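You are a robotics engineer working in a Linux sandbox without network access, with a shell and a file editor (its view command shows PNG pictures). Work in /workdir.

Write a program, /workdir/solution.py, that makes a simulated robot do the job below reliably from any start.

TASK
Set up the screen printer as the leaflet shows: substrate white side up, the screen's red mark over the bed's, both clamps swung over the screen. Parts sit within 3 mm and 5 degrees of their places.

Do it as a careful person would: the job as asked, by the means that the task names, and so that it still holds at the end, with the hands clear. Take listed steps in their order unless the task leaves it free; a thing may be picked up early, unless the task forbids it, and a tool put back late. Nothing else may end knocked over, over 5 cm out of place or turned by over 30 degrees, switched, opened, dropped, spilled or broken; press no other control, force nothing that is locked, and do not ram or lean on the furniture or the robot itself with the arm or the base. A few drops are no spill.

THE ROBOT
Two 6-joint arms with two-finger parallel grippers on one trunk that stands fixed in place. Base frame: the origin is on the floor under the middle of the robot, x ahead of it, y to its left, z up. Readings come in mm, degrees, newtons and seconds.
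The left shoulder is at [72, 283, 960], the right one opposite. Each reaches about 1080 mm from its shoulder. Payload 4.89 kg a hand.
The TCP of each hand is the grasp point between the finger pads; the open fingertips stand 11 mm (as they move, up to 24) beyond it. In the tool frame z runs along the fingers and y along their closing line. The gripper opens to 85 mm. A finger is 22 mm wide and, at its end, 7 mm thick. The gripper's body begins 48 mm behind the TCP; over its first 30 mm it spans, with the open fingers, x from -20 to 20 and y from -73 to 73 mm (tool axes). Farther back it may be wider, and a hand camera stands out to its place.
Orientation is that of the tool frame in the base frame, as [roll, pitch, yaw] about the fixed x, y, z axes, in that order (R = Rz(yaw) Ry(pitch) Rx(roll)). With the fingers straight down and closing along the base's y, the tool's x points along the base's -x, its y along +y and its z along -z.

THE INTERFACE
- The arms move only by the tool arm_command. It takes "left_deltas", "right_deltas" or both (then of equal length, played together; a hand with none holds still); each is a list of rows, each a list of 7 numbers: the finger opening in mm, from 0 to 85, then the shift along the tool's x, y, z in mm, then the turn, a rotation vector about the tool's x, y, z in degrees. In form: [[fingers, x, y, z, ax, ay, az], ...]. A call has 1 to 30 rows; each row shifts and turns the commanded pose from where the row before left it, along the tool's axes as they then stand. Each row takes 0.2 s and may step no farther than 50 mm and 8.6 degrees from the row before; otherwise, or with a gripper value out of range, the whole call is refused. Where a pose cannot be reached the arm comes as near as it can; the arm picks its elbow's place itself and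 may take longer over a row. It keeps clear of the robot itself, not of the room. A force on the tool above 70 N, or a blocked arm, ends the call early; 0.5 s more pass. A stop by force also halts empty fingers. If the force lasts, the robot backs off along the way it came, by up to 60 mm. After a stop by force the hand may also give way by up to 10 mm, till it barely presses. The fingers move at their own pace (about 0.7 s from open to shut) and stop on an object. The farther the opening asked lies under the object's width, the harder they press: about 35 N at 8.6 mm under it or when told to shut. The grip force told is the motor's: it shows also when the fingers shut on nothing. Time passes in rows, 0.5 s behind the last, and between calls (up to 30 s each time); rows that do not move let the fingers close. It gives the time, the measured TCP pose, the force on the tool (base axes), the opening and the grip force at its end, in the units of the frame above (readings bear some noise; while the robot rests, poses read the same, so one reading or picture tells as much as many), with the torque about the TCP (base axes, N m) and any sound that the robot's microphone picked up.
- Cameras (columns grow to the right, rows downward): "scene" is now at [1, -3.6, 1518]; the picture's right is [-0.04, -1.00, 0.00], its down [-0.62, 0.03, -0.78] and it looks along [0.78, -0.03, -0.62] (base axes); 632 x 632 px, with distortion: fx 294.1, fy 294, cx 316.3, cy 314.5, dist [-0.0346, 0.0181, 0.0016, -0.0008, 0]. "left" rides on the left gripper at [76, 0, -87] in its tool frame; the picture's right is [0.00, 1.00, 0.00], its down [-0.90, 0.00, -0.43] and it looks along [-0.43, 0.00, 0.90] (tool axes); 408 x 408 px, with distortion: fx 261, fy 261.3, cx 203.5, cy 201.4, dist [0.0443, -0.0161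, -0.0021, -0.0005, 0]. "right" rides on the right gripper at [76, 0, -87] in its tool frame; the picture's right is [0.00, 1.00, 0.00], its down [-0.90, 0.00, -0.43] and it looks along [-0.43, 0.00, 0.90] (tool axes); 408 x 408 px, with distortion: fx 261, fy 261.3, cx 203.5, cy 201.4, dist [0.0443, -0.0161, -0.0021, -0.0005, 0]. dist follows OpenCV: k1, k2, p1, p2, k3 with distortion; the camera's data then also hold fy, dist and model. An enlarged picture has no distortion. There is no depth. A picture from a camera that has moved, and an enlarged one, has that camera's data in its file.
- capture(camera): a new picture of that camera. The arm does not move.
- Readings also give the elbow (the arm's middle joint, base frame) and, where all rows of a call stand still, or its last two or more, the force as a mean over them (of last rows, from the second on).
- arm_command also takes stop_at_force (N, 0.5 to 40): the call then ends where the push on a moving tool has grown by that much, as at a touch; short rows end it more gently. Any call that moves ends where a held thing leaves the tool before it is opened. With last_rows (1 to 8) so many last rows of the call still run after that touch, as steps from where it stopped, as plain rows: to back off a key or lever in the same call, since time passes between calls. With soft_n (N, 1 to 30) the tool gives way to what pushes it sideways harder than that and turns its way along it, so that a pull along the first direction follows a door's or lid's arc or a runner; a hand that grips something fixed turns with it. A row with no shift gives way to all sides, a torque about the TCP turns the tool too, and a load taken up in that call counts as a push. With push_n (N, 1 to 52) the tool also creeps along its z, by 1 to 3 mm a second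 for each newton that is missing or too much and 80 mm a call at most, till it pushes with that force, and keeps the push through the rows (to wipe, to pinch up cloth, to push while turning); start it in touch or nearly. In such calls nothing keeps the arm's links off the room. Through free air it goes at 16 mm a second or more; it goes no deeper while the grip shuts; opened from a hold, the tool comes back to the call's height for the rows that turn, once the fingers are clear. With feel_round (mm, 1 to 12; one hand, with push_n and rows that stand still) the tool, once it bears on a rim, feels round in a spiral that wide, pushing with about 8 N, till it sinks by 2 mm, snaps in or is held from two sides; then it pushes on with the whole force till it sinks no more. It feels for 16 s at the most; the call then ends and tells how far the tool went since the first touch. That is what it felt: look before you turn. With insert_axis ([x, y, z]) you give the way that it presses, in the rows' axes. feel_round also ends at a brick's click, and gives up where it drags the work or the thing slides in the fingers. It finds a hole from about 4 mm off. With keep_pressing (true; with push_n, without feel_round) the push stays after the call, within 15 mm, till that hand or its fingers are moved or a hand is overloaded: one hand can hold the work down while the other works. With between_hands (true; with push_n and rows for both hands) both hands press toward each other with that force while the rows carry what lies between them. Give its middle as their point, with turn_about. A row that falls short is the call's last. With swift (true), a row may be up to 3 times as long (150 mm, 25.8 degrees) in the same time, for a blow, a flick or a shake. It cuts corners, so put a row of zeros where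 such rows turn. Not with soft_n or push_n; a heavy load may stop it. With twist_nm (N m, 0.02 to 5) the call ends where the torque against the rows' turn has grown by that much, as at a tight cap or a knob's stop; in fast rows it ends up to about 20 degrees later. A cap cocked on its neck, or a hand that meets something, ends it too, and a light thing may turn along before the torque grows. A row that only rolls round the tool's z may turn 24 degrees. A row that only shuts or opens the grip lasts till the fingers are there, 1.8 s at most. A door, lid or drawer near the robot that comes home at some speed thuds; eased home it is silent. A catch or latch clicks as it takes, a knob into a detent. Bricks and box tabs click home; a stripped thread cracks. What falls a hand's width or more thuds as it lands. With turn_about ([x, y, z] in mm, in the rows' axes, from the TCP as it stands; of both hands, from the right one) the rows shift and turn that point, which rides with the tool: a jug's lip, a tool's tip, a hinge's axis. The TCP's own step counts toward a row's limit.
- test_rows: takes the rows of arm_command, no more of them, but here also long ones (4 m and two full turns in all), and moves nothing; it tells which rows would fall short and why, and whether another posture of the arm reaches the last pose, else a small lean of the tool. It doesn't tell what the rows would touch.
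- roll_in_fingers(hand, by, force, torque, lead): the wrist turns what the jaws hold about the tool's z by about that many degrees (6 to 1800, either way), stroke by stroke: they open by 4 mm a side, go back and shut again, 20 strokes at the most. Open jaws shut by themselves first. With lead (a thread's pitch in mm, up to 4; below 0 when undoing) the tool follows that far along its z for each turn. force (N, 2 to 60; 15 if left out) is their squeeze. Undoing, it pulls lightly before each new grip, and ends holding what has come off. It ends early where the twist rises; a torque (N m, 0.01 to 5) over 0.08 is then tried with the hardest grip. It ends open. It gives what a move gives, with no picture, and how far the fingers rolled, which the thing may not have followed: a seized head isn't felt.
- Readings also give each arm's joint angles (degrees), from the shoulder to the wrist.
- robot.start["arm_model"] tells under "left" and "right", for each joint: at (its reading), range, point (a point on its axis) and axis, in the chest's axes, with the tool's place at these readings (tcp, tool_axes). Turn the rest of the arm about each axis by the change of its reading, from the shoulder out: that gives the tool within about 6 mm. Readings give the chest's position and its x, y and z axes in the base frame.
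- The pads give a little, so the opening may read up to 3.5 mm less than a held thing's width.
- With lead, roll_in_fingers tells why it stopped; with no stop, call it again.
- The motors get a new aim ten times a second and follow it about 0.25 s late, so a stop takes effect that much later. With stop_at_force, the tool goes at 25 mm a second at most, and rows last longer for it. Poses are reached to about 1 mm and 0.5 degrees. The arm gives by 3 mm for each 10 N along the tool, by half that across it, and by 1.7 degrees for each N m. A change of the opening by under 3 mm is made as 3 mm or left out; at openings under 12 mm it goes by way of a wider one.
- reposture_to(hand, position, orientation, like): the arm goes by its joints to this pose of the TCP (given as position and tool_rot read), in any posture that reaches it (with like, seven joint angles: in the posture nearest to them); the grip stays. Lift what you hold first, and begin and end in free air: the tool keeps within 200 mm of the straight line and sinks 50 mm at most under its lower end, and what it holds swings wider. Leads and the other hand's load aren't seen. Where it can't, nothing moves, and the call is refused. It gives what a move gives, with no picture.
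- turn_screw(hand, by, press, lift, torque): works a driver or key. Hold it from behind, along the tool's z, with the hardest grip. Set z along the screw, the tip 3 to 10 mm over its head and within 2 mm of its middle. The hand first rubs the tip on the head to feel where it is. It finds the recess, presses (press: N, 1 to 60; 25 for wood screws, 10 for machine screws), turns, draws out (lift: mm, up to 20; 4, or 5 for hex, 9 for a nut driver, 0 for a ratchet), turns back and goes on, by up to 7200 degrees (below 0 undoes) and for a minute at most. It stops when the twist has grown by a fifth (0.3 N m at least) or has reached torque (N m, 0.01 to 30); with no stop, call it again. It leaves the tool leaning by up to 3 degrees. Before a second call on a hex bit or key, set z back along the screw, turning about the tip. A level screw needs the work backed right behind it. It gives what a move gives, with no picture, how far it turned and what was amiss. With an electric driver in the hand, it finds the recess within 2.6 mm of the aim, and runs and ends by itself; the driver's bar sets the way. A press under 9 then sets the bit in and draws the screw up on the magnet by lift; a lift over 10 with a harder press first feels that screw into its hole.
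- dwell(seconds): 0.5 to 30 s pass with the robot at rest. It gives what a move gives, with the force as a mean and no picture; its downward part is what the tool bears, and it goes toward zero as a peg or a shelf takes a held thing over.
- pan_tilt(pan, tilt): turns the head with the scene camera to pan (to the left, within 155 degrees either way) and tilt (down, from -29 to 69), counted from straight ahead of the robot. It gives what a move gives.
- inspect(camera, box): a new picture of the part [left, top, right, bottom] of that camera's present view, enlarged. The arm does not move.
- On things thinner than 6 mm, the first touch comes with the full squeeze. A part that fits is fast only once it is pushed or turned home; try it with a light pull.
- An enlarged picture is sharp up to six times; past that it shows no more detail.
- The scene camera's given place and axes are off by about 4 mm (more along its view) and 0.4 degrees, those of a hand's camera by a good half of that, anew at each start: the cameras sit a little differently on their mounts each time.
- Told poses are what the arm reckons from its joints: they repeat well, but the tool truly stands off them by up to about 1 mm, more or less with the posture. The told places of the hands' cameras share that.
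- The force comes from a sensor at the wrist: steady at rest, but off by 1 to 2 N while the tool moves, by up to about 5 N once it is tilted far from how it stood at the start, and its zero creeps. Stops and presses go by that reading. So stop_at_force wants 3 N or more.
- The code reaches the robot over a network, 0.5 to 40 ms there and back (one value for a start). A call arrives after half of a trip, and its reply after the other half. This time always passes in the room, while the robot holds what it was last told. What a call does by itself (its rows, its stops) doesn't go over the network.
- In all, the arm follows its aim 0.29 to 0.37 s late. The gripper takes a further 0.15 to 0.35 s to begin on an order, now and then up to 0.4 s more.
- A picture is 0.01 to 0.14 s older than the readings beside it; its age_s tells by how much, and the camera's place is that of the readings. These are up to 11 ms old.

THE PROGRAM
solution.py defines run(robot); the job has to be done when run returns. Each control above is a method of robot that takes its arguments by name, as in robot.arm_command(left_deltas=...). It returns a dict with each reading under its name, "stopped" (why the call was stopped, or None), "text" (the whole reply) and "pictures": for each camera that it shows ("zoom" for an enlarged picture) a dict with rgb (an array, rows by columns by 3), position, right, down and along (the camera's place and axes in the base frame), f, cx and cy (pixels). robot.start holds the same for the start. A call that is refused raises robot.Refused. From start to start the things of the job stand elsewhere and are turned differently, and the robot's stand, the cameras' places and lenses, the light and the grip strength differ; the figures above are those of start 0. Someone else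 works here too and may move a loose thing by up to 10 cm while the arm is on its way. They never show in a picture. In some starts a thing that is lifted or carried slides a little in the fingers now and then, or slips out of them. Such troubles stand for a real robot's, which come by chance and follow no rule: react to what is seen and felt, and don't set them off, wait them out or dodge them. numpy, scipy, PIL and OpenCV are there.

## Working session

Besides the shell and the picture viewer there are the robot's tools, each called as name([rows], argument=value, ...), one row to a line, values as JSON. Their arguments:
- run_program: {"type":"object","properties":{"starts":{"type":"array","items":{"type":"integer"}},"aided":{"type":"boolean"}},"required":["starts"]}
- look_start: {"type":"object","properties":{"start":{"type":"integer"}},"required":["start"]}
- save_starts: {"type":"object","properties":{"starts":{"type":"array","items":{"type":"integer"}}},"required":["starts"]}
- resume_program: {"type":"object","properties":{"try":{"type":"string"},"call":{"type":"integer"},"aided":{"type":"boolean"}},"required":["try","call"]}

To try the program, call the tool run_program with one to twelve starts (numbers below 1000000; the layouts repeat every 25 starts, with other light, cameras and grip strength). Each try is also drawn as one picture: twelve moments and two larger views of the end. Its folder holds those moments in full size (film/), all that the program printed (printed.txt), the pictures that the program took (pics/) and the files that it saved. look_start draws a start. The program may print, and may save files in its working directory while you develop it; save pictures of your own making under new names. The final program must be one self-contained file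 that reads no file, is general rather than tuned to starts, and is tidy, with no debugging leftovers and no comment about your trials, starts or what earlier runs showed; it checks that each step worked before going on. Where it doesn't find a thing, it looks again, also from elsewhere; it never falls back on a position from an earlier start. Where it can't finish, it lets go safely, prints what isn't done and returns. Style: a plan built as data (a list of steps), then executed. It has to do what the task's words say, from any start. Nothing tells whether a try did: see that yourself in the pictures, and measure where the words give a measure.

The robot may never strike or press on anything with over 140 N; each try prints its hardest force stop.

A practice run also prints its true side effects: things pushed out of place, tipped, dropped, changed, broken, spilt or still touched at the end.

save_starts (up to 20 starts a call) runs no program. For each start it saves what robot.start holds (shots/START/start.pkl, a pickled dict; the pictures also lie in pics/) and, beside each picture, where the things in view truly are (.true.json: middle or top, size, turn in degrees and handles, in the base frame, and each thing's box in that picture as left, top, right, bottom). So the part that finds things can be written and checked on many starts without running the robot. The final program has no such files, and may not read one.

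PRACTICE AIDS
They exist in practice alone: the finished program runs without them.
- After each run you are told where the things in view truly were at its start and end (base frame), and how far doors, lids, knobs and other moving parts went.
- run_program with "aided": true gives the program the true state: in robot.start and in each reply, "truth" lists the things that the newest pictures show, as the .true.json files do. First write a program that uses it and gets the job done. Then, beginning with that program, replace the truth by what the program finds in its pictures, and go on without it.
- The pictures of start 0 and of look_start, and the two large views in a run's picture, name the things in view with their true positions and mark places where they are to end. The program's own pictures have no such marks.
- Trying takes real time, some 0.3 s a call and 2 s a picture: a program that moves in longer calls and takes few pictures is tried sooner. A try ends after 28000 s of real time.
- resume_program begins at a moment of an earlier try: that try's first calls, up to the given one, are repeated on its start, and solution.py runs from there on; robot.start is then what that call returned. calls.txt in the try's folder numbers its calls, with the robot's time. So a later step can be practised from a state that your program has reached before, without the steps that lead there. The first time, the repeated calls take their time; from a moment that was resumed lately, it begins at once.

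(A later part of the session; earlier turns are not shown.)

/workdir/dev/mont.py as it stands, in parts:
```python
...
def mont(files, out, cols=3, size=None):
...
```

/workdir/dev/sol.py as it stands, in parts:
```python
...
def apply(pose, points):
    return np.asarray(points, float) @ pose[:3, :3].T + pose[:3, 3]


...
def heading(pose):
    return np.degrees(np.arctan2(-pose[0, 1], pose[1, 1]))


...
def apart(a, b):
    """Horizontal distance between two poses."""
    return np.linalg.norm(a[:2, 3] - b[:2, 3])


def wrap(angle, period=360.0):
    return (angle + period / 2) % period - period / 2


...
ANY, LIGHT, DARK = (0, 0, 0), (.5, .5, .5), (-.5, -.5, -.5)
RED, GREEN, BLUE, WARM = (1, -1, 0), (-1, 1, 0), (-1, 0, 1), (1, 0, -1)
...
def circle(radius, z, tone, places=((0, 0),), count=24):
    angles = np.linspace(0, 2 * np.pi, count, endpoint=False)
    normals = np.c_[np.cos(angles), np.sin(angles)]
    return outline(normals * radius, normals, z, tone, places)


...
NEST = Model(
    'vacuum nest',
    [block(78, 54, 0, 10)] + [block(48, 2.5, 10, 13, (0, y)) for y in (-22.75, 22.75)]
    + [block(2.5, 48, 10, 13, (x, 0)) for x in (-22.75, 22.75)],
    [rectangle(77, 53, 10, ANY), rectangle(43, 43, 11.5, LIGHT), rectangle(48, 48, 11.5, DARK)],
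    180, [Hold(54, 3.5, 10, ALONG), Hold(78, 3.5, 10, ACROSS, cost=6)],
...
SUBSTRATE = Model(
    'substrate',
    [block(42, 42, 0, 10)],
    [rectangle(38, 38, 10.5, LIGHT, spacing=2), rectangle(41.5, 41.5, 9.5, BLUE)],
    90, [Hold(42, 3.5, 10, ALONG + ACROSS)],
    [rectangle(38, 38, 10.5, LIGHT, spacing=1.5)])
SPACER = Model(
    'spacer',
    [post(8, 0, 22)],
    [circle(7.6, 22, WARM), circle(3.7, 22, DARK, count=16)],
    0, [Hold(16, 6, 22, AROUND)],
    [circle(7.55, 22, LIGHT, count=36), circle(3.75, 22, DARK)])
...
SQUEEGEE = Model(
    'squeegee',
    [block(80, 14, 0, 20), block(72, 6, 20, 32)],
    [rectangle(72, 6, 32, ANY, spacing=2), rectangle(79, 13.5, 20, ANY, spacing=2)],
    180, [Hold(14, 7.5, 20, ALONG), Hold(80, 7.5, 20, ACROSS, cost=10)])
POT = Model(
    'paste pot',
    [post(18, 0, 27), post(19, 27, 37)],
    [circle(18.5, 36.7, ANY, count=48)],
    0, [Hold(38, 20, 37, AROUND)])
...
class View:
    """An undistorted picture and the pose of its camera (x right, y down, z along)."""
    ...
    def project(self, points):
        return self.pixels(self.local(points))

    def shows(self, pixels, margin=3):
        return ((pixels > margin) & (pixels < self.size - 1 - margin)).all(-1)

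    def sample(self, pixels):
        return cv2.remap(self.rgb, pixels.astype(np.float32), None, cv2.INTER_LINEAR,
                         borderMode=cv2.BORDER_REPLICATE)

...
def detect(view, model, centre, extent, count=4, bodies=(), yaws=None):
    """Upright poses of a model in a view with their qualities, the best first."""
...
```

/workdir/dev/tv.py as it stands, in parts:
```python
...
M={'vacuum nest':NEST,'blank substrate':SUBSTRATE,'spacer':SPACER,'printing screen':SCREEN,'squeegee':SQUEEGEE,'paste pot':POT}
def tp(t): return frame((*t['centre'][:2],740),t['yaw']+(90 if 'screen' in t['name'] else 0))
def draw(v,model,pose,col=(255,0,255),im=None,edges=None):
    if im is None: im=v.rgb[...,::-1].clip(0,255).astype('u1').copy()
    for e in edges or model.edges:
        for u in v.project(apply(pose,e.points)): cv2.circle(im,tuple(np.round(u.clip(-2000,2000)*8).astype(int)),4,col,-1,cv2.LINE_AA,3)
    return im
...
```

View /workdir/start0/pics/000_scene.png

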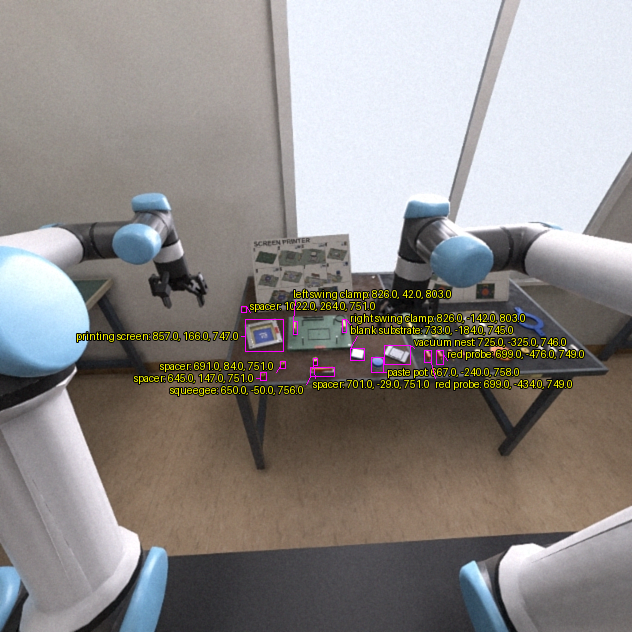

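```bash
cd /workdir && ls runs runs/006_start0 && python -c "
import pickle,numpy as np
s=pickle.load(open('shots/0/start.pkl','rb'))
print(s.keys())
import pprint
pprint.pprint(s['arm_model'])
print(s['text'] if 'text' in s else '')
"; cat shots/0/pics/*scene.true.json | head -c 5000; nproc; free -g
```

```text
runs:
002_start0
003_start1
004_start6
005_start6
006_start0
006_start1
006_start2
006_start3
006_start4
006_start5

runs/006_start0:
calls.txt
film
film.png
log.pkl
pics
printed.txt
solution.py
dict_keys(['stopped', 'text', 'clock', 'left_position', 'left_tool_rot', 'left_wrist_force', 'left_moment', 'left_opening', 'left_gripper_force', 'left_joint angles', 'left_elbow', 'right_position', 'right_tool_rot', 'right_wrist_force', 'right_moment', 'right_opening', 'right_gripper_force', 'right_joint angles', 'right_elbow', 'chest position', 'chest axes', 'head pan, tilt', 'pictures', 'arm_model'])
{'left': {'at': [-5.23, 19.25, 0.0, 84.59, 103.88, 89.97, -5.19],
          'axis': [[0.0, 0.0, -1.0],
                   [-0.0911, 0.9958, 0.0],
                   [0.0, 0.0, 0.0],
                   [-0.0911, 0.9958, 0.0],
                   [0.0911, -0.9958, 0.0],
                   [0.9958, 0.0911, 0.0007],
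                   [-0.0007, 0.0004, 1.0]],
          'point': [[60.0, 420.0, 0.0],
                    [72.6, 282.6, 0.0],
                    [72.6, 282.6, 0.0],
                    [200.2, 425.8, 401.2],
                    [579.2, 460.5, 307.4],
                    [590.8, 334.0, 307.4],
                    [690.4, 343.1, 207.5]],
          'range': [[-170.0, 170.0],
                    [-95.0, 112.0],
                    [0.0, 0.0],
                    [2.0, 164.0],
                    [-66.0, 273.0],
                    [-170.0, 170.0],
                    [-175.0, 175.0]],
          'slides': [False, False, False, False, False, False, False],
          'tcp': [690.5, 343.0, 65.5],
          'tool_axes': [[-1.0, -0.0007, -0.0007],
                        [-0.0007, 1.0, -0.0004],
                        [0.0007, -0.0004, -1.0]]},
 'right': {'at': [7.52, -1.12, 0.0, 103.08, 101.99, 90.0, 7.52],
           'axis': [[0.0, 0.0, 1.0],
                    [-0.1309, 0.9914, 0.0],
                    [0.0, 0.0, 0.0],
                    [-0.1309, 0.9914, 0.0],
                    [0.1309, -0.9914, 0.0],
                    [-0.9914, -0.1309, -0.0005],
                    [0.0005, 0.0001, -1.0]],
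           'point': [[60.0, -420.0, 0.0],
                     [41.9, -283.2, 0.0],
                     [41.9, -283.2, 0.0],
                     [50.9, -414.1, 424.9],
                     [431.1, -363.9, 343.7],
                     [414.4, -238.0, 343.7],
                     [513.6, -224.9, 243.7]],
           'range': [[-170.0, 170.0],
                     [-95.0, 112.0],
                     [0.0, 0.0],
                     [2.0, 164.0],
                     [-66.0, 273.0],
                     [-170.0, 170.0],
                     [-175.0, 175.0]],
           'slides': [False, False, False, False, False, False, False],
           'tcp': [513.7, -224.9, 101.7],
           'tool_axes': [[-1.0, 0.0, -0.0005],
                         [0.0, 1.0, 0.0001],
                         [0.0005, 0.0001, -1.0]]}}
clock: 0.0
left_position: [690.7, 342.6, 1025.7]
left_tool_rot: [-180.0, 0.0, 180.0]
left_wrist_force: [0.0, 0.0, 0.0]
left_moment: [0.0, 0.0, 0.0]
left_opening: 85.3
left_gripper_force: 0.0
left_joint angles: [-5.2, 19.3, 0.0, 84.6, 103.9, 90.0, -5.2]
left_elbow: [200.0, 425.9, 1360.9]
right_position: [513.5, -225.2, 1061.8]
right_tool_rot: [180.0, 0.0, 180.0]
right_wrist_force: [0.0, 0.0, 0.0]
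right_moment: [0.0, 0.0, 0.0]
right_opening: 85.3
right_gripper_force: 0.0
right_joint angles: [7.5, -1.1, 0.0, 103.1, 102.0, 90.0, 7.5]
right_elbow: [51.1, -413.9, 1385.0]
chest position: [-0.0, 0.1, 959.9]
chest axes: [[1.0, -0.0004, 0.0], [0.0004, 1.0, 0.0], [0.0, 0.0, 1.0]]
head pan, tilt: [-2.4, 38.3]
{"time_s": 0.0, "things": [{"name": "vacuum nest", "centre": [725.0, -325.0, 746.0], "size": [78.0, 54.0, 13.0], "yaw": -125.0, "tilt": 0, "foot_top_z": [740.0, 753.0], "box": [384, 345, 410, 364]}, {"name": "blank substrate", "centre": [733.0, -184.0, 745.0], "size": [42.0, 42.0, 11.0], "yaw": -20.0, "tilt": 0, "foot_top_z": [740.0, 751.0], "box": [350, 348, 364, 360]}, {"name": "spacer", "centre": [1022.0, 264.0, 751.0], "size": [16.0, 15.0, 22.0], "yaw": -161.0, "tilt": 0, "foot_top_z": [740.0, 762.0], "box": [241, 306, 246, 312]}, {"name": "spacer", "centre": [701.0, -29.0, 751.0], "size": [16.0, 15.0, 22.0], "yaw": -52.0, "tilt": 0, "foot_top_z": [740.0, 762.0], "box": [313, 358, 317, 365]}, {"name": "spacer", "centre": [691.0, 84.0, 751.0], "size": [16.0, 15.0, 22.0], "yaw": 61.0, "tilt": 0, "foot_top_z": [740.0, 762.0], "box": [280, 361, 285, 368]}, {"name": "spacer", "centre": [645.0, 147.0, 751.0], "size": [16.0, 15.0, 22.0], "yaw": -52.0, "tilt": 0, "foot_top_z": [740.0, 762.0], "box": [260, 372, 266, 380]}, {"name": "printing screen", "centre": [857.0, 166.0, 747.0], "size": [140.0, 124.0, 14.0], "yaw": 15.0, "tilt": 0, "foot_top_z": [740.0, 754.0], "box": [245, 319, 283, 351]}, {"name": "squeegee", "centre": [650.0, -50.0, 756.0], "size": [80.0, 14.0, 32.0], "yaw": -90.0, "tilt": 0, "foot_top_z": [740.0, 772.0], "box": [310, 367, 334, 376]}, {"name": "paste pot", "centre": [667.0, -240.0, 758.0], "size": [38.0, 38.0, 37.0], "yaw": -86.0, "tilt": 0, "foot_top_z":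 [740.0, 777.0], "box": [371, 357, 383, 372]}, {"name": "left swing clamp", "centre": [826.0, 42.0, 803.0], "handles": [[827.0, 42.0, 808.0]], "moves": "turns", "axis": [0.0, 0.0, 1.0], "pivot": [835.0, 42.0, 793.0], "now": 0.0, "shut_open": [0.0, 90.0], "box": [293, 321, 297, 334]}, {"name": "right swing clamp", "centre": [826.0, -142.0, 803.0], "handles": [[827.0, -142.0, 808.0]], "moves": "turns", "axis": [0.0, 0.0, -1.0], "pivot": [835.0, -142.0, 793.0], "now": 0.0, "shut_open": [0.0, 90.0], "box": [342, 319, 346, 332]}, {"name": "red probe", "centre": [699.0, -434.0, 749.0], "size": [53.0, 10.0, 18.0], "yaw": 0.0, "tilt": 0, "foot_top_z": [740.0, 758.0], "box": [424, 350, 431, 362]}, {"name": "red probe", "centre": [699.0, -476.0, 749.0], "size": [53.0, 10.0, 18.0], "yaw": 0.0, "tilt": 0, "foot_top_z": [740.0, 758.0], "box": [436, 350, 443, 364]}]}2
               total        used        free      shared  buff/cache   available
Mem:               3           0           3           0           0           3
Swap:              0           0           0
```

View /workdir/dev/m.png

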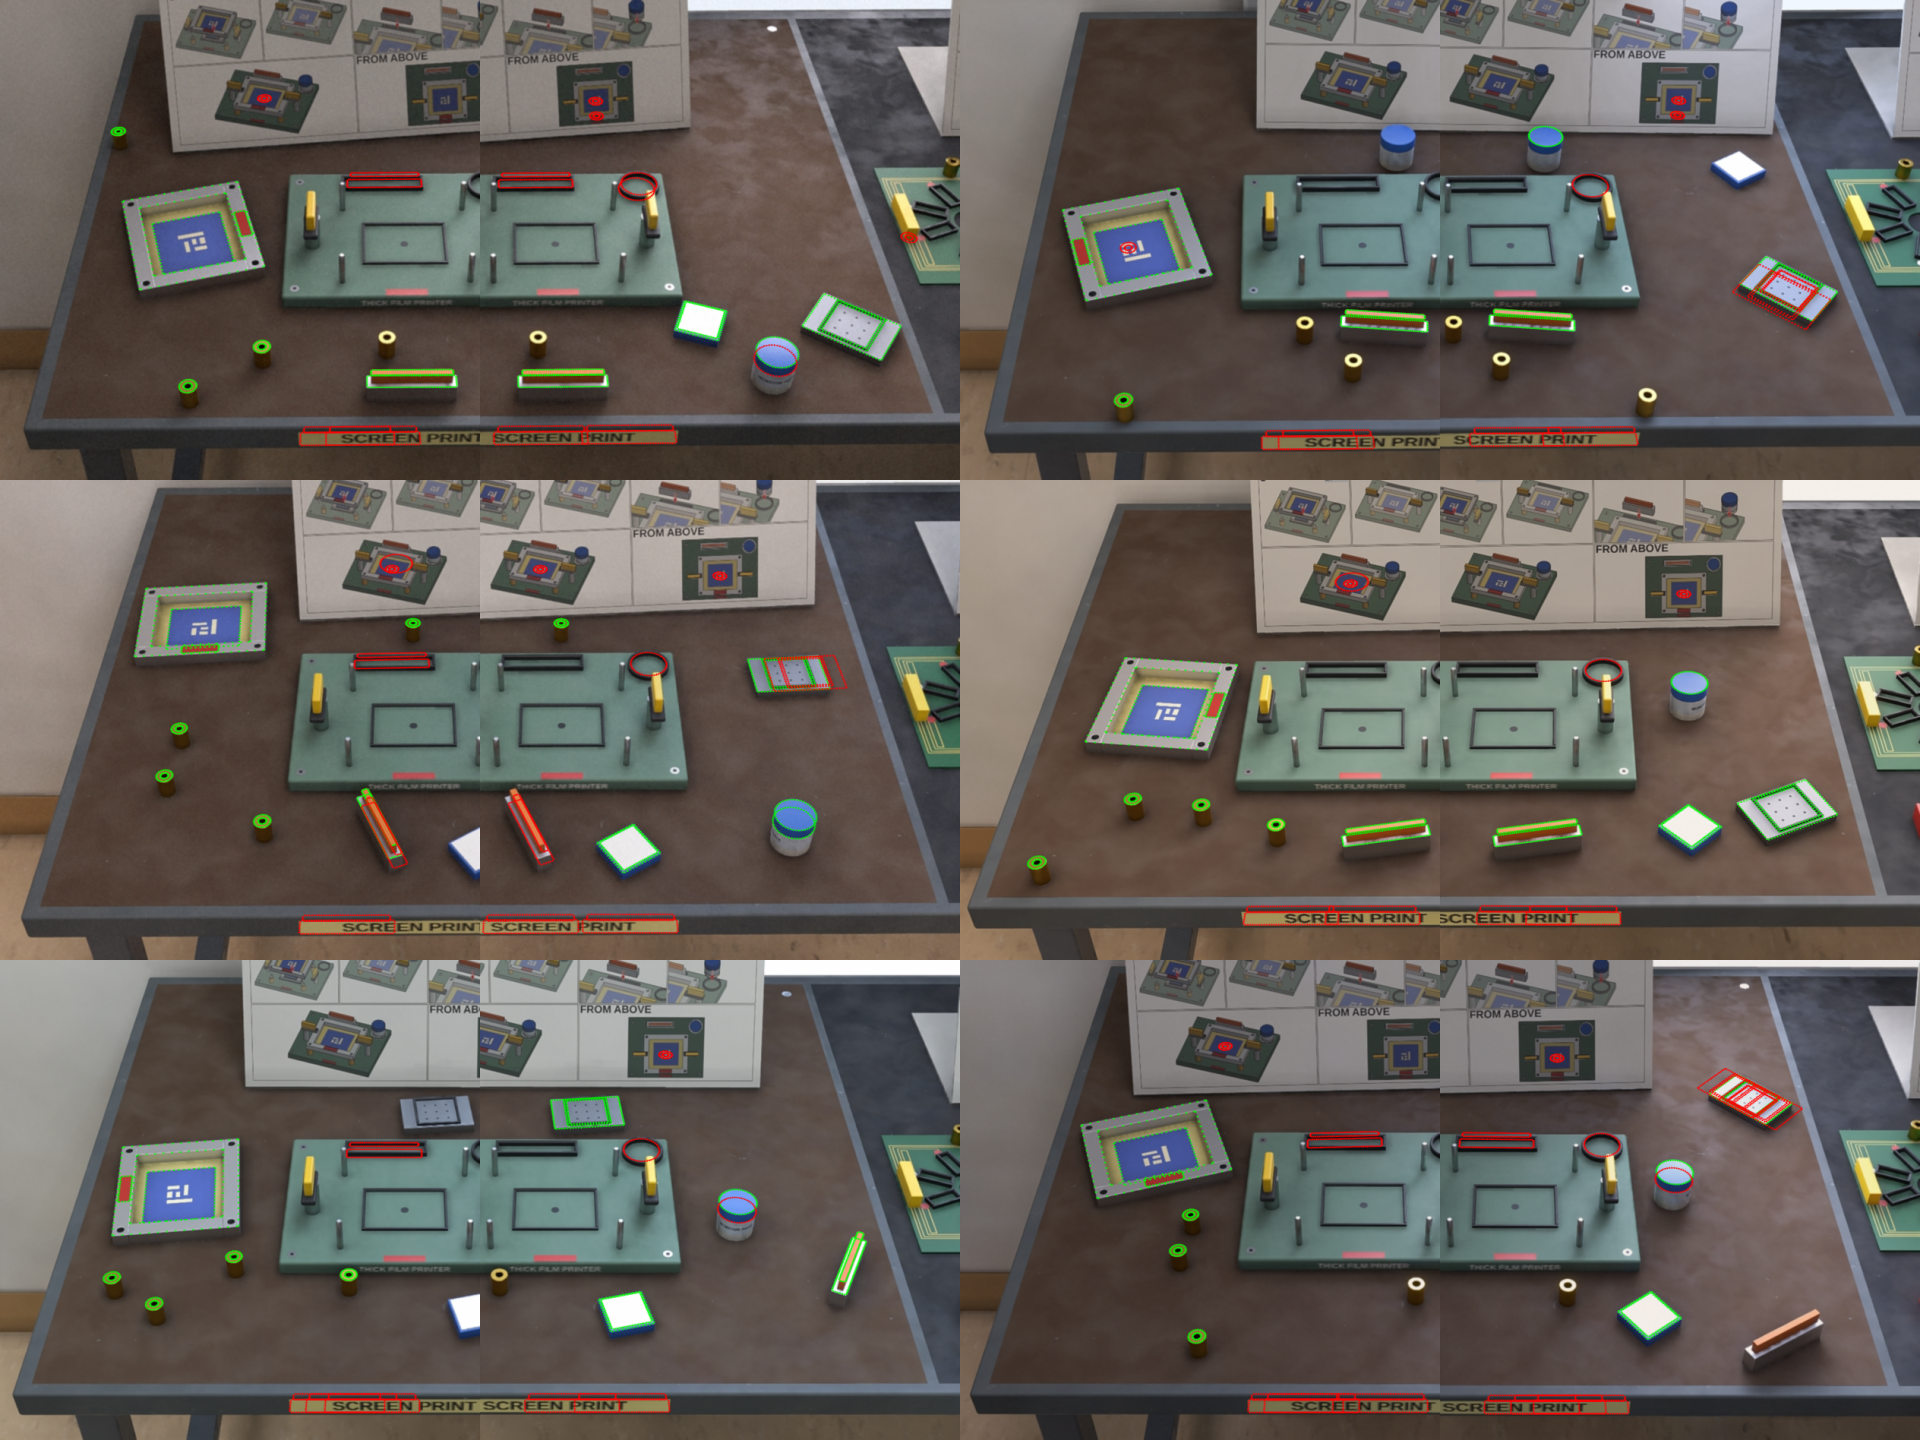

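```bash
cd /workdir && cat dev/mont.py && cat > dev/th.py <<'E'
import sys, glob, pickle, time; sys.path.insert(0,'dev')
from tv import *
pre=sys.argv[1]
ims=[]
for f in sorted(sum([glob.glob(a+'/log.pkl') for a in sys.argv[2:]],[])):
    log=pickle.load(open(f,'rb')); s=''
    for l in log[3:-1]:
        if (pre=='w')!=l['tag'].startswith('w_'): continue
        t=l['at']; m=M[t['name']]; v=View(l['pic'],np.eye(4)); T=tp(t); t0=time.time()
        r=detect(v,m,T[:3,3],(110,110) if pre=='w' else (20,20),4); dt=time.time()-t0
        g=[(p,q) for p,q in r if apart(p,T)<6 and (not m.symmetry or abs(wrap(heading(p)-heading(T),m.symmetry))<6)]
        fq=[q for p,q in r if apart(p,T)>=6]
        s+=f" | {m.name.split()[-1][:4]} {g[0][1] if g else -1:.2f} F{fq[0] if fq else 0:.2f}"
        im=draw(v,m,r[0][0],(0,255,0) if g and g[0][0] is r[0][0] else (0,0,255)); ims.append(im)
    print(f[5:15],s)
mont(ims[:54],'dev/m.png',9,215)
E
python dev/th.py z 'runs/006_*'; cp dev/m.png dev/m2.png; python dev/th.py w 'runs/006_*'
```

```text
import sys, cv2, numpy as np
def mont(files, out, cols=3, size=None):
    ims=[cv2.imread(f) if isinstance(f,str) else f for f in files]
    size=size or max(i.shape[0] for i in ims)
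    o=[]
    for f,i in zip(files,ims):
        i=cv2.resize(i,(size,size),interpolation=cv2.INTER_CUBIC if i.shape[0]<size else cv2.INTER_AREA)
        if isinstance(f,str): cv2.putText(i,f.split('/')[-1][:-4],(3,12),0,0.4,(0,255,255),1)
        o.append(i)
    while len(o)%cols: o.append(np.zeros_like(o[0]))
    cv2.imwrite(out,np.vstack([np.hstack(o[i:i+cols]) for i in range(0,len(o),cols)]))
if __name__=='__main__':
    mont(sys.argv[4:],sys.argv[1],int(sys.argv[2]),int(sys.argv[3]))
006_start0  | nest 0.62 F0.41 | subs 0.80 F0.30 | spac 0.53 F0.20 | spac 0.42 F0.12 | spac 0.68 F0.20 | spac 0.45 F0.15 | scre 0.55 F0.24 | sque 0.93 F0.72 | pot 0.96 F0.25
006_start1  | nest 0.58 F0.39 | subs 0.80 F0.30 | spac 0.30 F0.15 | spac 0.50 F0.17 | spac 0.62 F0.15 | spac 0.45 F0.10 | scre 0.26 F0.29 | sque 0.97 F0.76 | pot 0.88 F0.19
006_start2  | nest 0.54 F0.32 | subs 0.80 F0.34 | spac 0.53 F0.15 | spac 0.55 F0.28 | spac 0.42 F0.10 | spac 0.53 F0.25 | scre 1.00 F0.33 | sque 0.99 F0.74 | pot 0.88 F0.12
006_start3  | nest 0.67 F0.47 | subs 0.85 F0.30 | spac 0.60 F0.20 | spac 0.40 F0.15 | spac 0.65 F0.17 | spac 0.42 F0.15 | scre 0.52 F0.21 | sque 0.74 F0.67 | pot 0.83 F0.25
006_start4  | nest 0.76 F0.42 | subs 0.80 F0.34 | spac 0.65 F0.17 | spac 0.57 F0.23 | spac 0.40 F0.12 | spac 0.40 F0.15 | scre 0.66 F0.16 | sque 0.77 F0.70 | pot 0.94 F0.25
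006_start5  | nest 0.58 F0.43 | subs 0.50 F0.21 | spac 0.55 F0.17 | spac 0.68 F0.20 | spac 0.42 F0.25 | spac 0.62 F0.12 | scre 0.52 F0.12 | sque 0.62 F0.54 | pot 0.56 F0.10
006_start0  | nest 0.75 F0.43 | subs 0.42 F0.30 | spac 0.78 F0.35 | spac 0.70 F0.62 | spac 0.40 F0.78 | scre 0.61 F0.33 | sque 0.92 F0.43 | pot 0.90 F0.40
006_start1  | nest 0.89 F0.53 | subs 0.61 F0.45 | spac 0.60 F0.35 | spac 0.65 F0.57 | spac 0.68 F0.68 | scre 0.39 F0.24 | sque 0.97 F0.73 | pot 1.00 F0.33
006_start2  | nest 0.71 F0.39 | subs 0.62 F0.37 | spac 0.75 F0.68 | spac 0.47 F0.62 | spac 0.68 F0.53 | scre 0.98 F0.44 | sque 0.99 F0.76 | pot 0.92 F0.38
006_start3  | nest 0.87 F0.52 | subs 0.38 F0.35 | spac 0.72 F0.75 | spac -1.00 F0.90 | spac 0.68 F0.40 | spac -1.00 F0.70 | scre 0.49 F0.19 | sque 0.74 F0.67 | pot 1.00 F0.60
006_start4  | nest 0.71 F0.39 | subs 0.67 F0.20 | spac 0.75 F0.80 | spac 0.75 F0.57 | spac -1.00 F0.65 | scre 0.78 F0.40 | sque 0.77 F0.67 | pot 0.94 F0.54
006_start5  | nest 0.49 F0.42 | subs 0.10 F0.30 | spac 0.68 F0.82 | scre 0.47 F0.31 | sque 0.73 F0.64 | pot 0.58 F0.71
```

View /workdir/dev/m2.png

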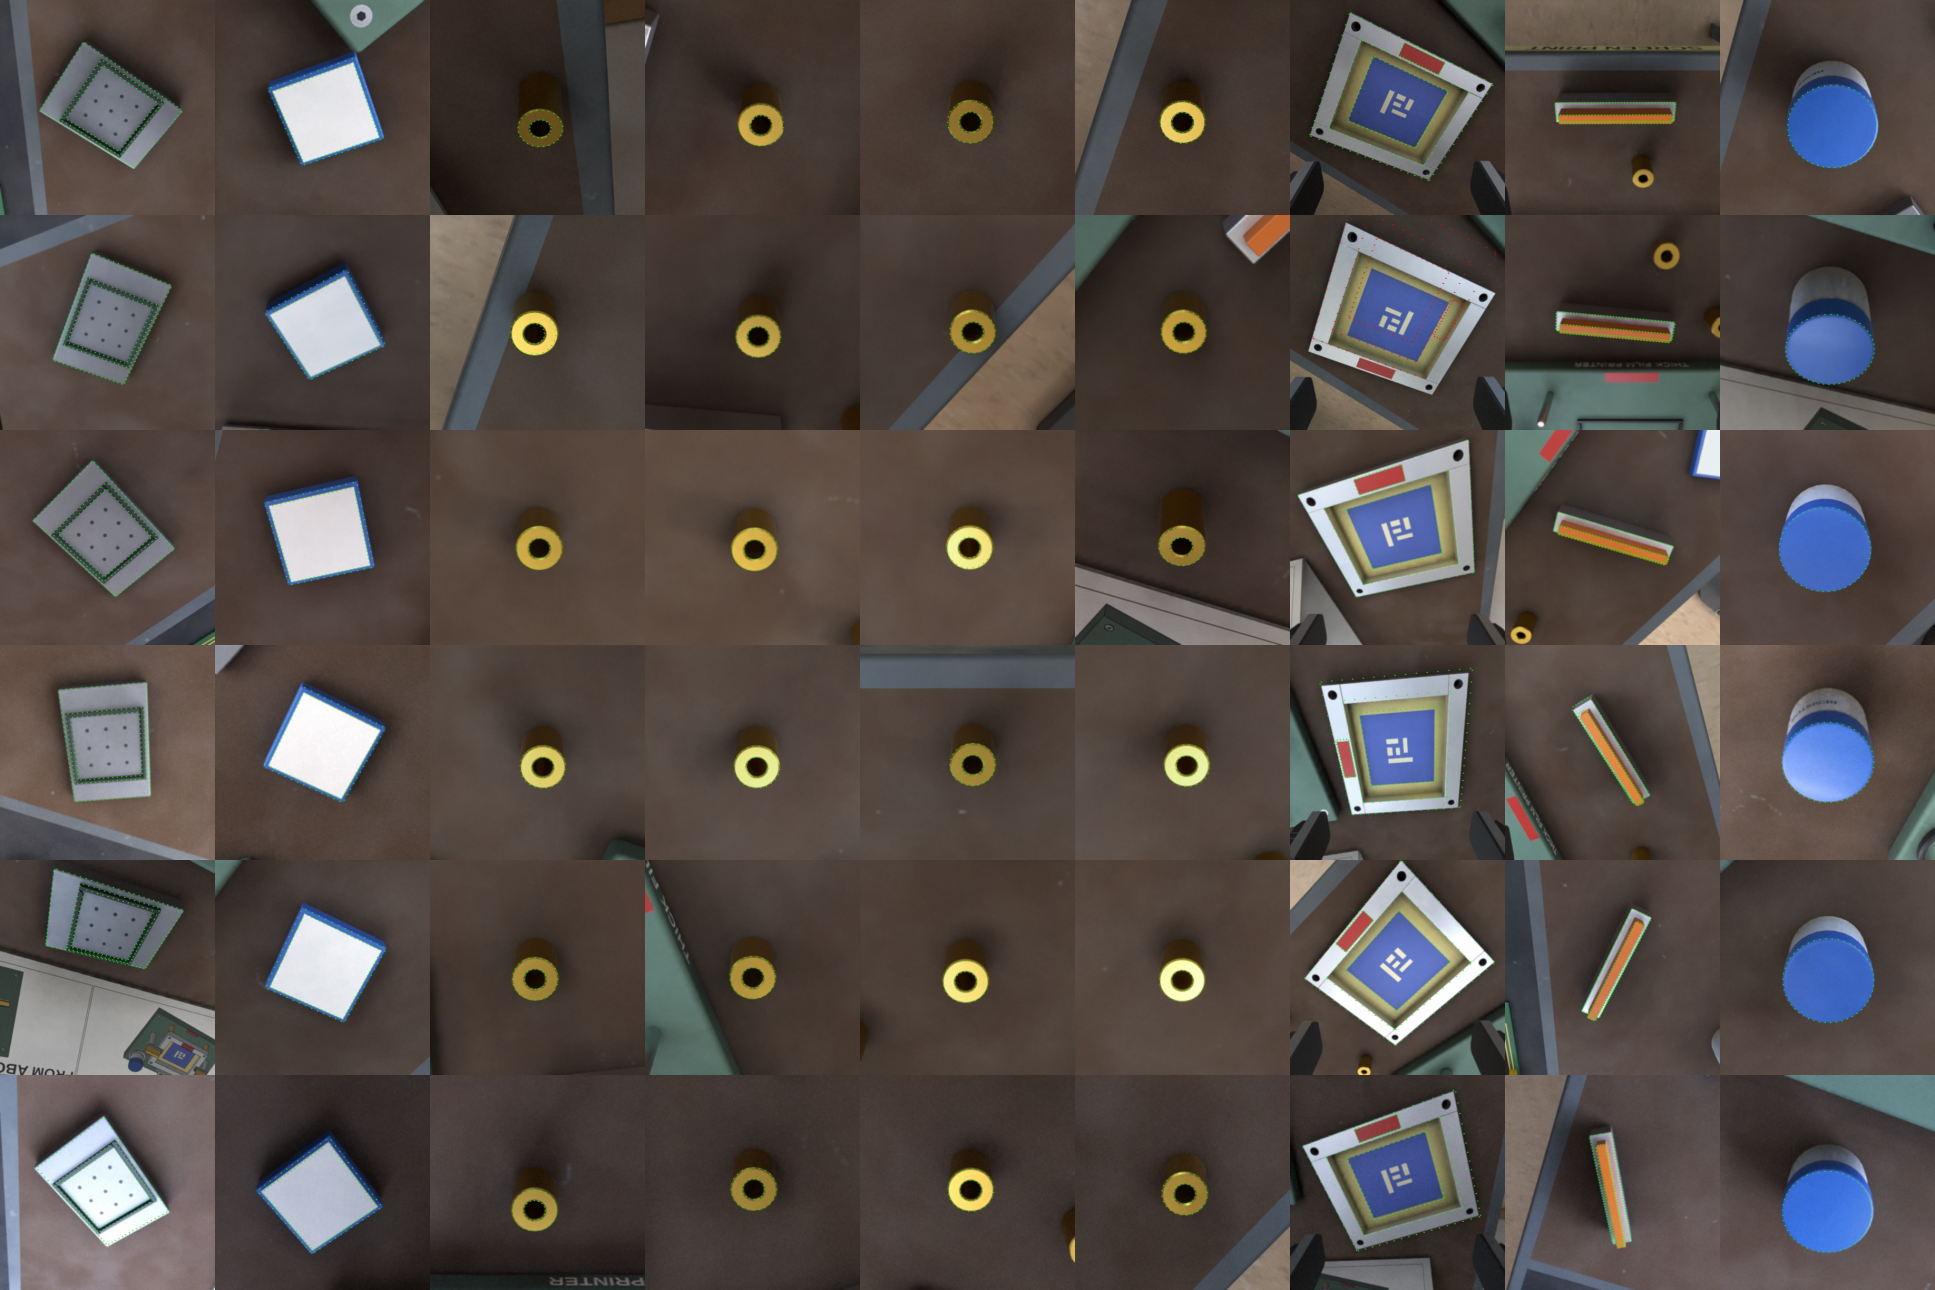

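```bash
cd /workdir && cat > dev/paint.py <<'E'
import sys, glob, pickle; sys.path.insert(0,'dev')
from tv import *
# colour statistics of true things in scene tiles and hand views
def ring(r,zs): return np.vstack([circle(r,z,ANY,count=12).points for z in zs])
P={SPACER:ring(5.7,(5,12,19)),POT:ring(14,(28,33)),SQUEEGEE:np.array([(x,0,z) for x in np.linspace(-33,33,12) for z in (22,26,30)]),SUBSTRATE:ring(12,(10.5,)),NEST:ring(17,(10,))}
out={}
for f in sorted(glob.glob('runs/006_*/log.pkl')):
    log=pickle.load(open(f,'rb')); B=log[-1]['B']; seen=log[-1]['seen']
    for l in log[1:-1]:
        if l['tag'].startswith('w_'): continue
        v=View(l['pic'],np.eye(4))
        for t in ([l['at']] if 'at' in l else seen):
            m=M.get(t['name'])
            if m not in P: continue
            T=tp(t)
            if not v.shows(v.project(T[:3,3]),40): continue
            p,q=detect(v,m,T[:3,3],(12,12),3,yaws=[heading(T)])[0]
            c=np.log(v.sample(v.project(apply(p,P[m]))[None])[0]+12)
            tb=np.median(np.log(v.sample(v.project(apply(p,ring(m.radius+25,(0,))))[None])[0]+12),0)
            out.setdefault((m.name,l['cam']=='scene'),[]).append([q,*np.percentile(c@WARM,(25,50,75)),*np.percentile(c@RED,(25,50,75)),np.median(c.mean(1))-tb.mean(),tb@WARM,tb@RED])
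np.set_printoptions(precision=2)
for k,a in sorted(out.items()):
    a=np.array(a); print(k,len(a),'q warm(25,50,75) red(25,50,75) light tablewarm tablered'); print('   ',a.min(0)); print('   ',a.max(0))
E
python dev/paint.py; python - <<'E'
import pickle,glob
for f in sorted(glob.glob('/workdir/runs/006_*/log.pkl')):
    log=pickle.load(open(f,'rb')); print(log[-1]['B'],[(t['name'],t['centre'],t.get('yaw'),t.get('size')) for t in log[-1]['seen'] if 'leaf' in t['name']])
print(set(t['name'] for t in log[-1]['seen']))
print({k:v for k,v in log[3]['pic'].items() if k!='rgb'})
E
```

```text
('paste pot', False) 6 q warm(25,50,75) red(25,50,75) light tablewarm tablered
    [ 0.44 -1.2  -1.18 -1.1  -0.57 -0.56 -0.51  0.32  0.15  0.1 ]
    [ 0.96 -0.83 -0.78 -0.62 -0.34 -0.31 -0.23  0.57  0.29  0.19]
('paste pot', True) 7 q warm(25,50,75) red(25,50,75) light tablewarm tablered
    [ 0.96 -0.98 -0.88 -0.83 -0.43 -0.36 -0.33  0.35 -0.04  0.02]
    [ 1.   -0.52 -0.32 -0.24 -0.2  -0.14 -0.12  0.68  0.32  0.2 ]
('spacer', False) 24 q warm(25,50,75) red(25,50,75) light tablewarm tablered
    [ 0.38  0.29  0.36  0.83 -0.03  0.02  0.22 -0.1   0.02  0.01]
    [0.72 0.93 1.01 1.13 0.22 0.3  0.38 1.01 0.31 0.18]
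('spacer', True) 27 q warm(25,50,75) red(25,50,75) light tablewarm tablered
    [ 0.23  0.23  0.91  0.98  0.05  0.25  0.27 -0.75  0.17  0.13]
    [ 0.75  0.99  1.27  1.35  0.25  0.4   0.41 -0.28  0.39  0.22]
('squeegee', False) 6 q warm(25,50,75) red(25,50,75) light tablewarm tablered
    [0.56 0.07 0.14 0.4  0.1  0.14 0.31 0.26 0.15 0.08]
    [1.   1.16 1.18 1.23 0.55 0.56 0.6  0.49 0.28 0.18]
('squeegee', True) 10 q warm(25,50,75) red(25,50,75) light tablewarm tablered
    [ 0.81  0.46  0.61  0.62  0.28  0.39  0.39 -0.39  0.16  0.12]
    [1.   1.02 1.55 1.6  0.53 0.71 0.71 0.66 0.34 0.2 ]
('substrate', False) 6 q warm(25,50,75) red(25,50,75) light tablewarm tablered
    [ 0.49 -0.11 -0.11 -0.11 -0.04 -0.04 -0.03  1.11  0.14  0.12]
    [0.85 0.01 0.01 0.01 0.02 0.02 0.02 1.24 0.27 0.18]
('substrate', True) 6 q warm(25,50,75) red(25,50,75) light tablewarm tablered
    [ 0.59 -0.   -0.   -0.   -0.   -0.    0.    0.89  0.12  0.11]
    [0.77 0.04 0.04 0.04 0.02 0.03 0.03 1.09 0.32 0.2 ]
('vacuum nest', False) 6 q warm(25,50,75) red(25,50,75) light tablewarm tablered
    [ 0.58 -0.17 -0.16 -0.15 -0.06 -0.06 -0.05  0.42  0.09  0.09]
    [ 0.76 -0.08 -0.06 -0.03 -0.   -0.    0.    0.72  0.31  0.18]
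('vacuum nest', True) 7 q warm(25,50,75) red(25,50,75) light tablewarm tablered
    [ 0.67 -0.25 -0.25 -0.24 -0.09 -0.09 -0.08  0.54  0.14  0.09]
    [ 0.81 -0.02 -0.02 -0.02  0.01  0.02  0.02  0.77  0.33  0.2 ]
[835. -50. 756.] [('screen printer leaflet', [1122.0, 4.0, 873.0], -84.0, [420.0, 193.0, 265.0])]
[ 835. -100.  756.] [('screen printer leaflet', [1137.0, -207.0, 873.0], -92.0, [420.0, 193.0, 265.0])]
[785.   0. 756.] [('screen printer leaflet', [1079.0, -77.0, 873.0], -87.0, [420.0, 193.0, 265.0])]
[885.  50. 756.] [('screen printer leaflet', [1168.0, -33.0, 873.0], -88.0, [420.0, 193.0, 265.0])]
[835.   0. 756.] [('screen printer leaflet', [1155.0, -27.0, 873.0], -90.0, [420.0, 193.0, 265.0])]
[785.   0. 756.] [('screen printer leaflet', [1082.0, 56.0, 873.0], -88.0, [420.0, 193.0, 265.0])]
{'blank substrate', 'right swing clamp', 'thumb nut', 'screen printer leaflet', 'printing screen', 'paste pot', 'needle guard', 'left swing clamp', 'vacuum nest', 'squeegee', 'spacer', 'red probe'}
{'position': array([ 874.1, -281.7,  930.7]), 'right': array([-0.168 ,  0.9858, -0.0019]), 'down': array([0.752 , 0.1294, 0.6463]), 'along': array([ 0.6373,  0.1072, -0.7631]), 'f': 575.6, 'cx': 207.1, 'cy': 334.2, 'age_s': 0.028}
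```

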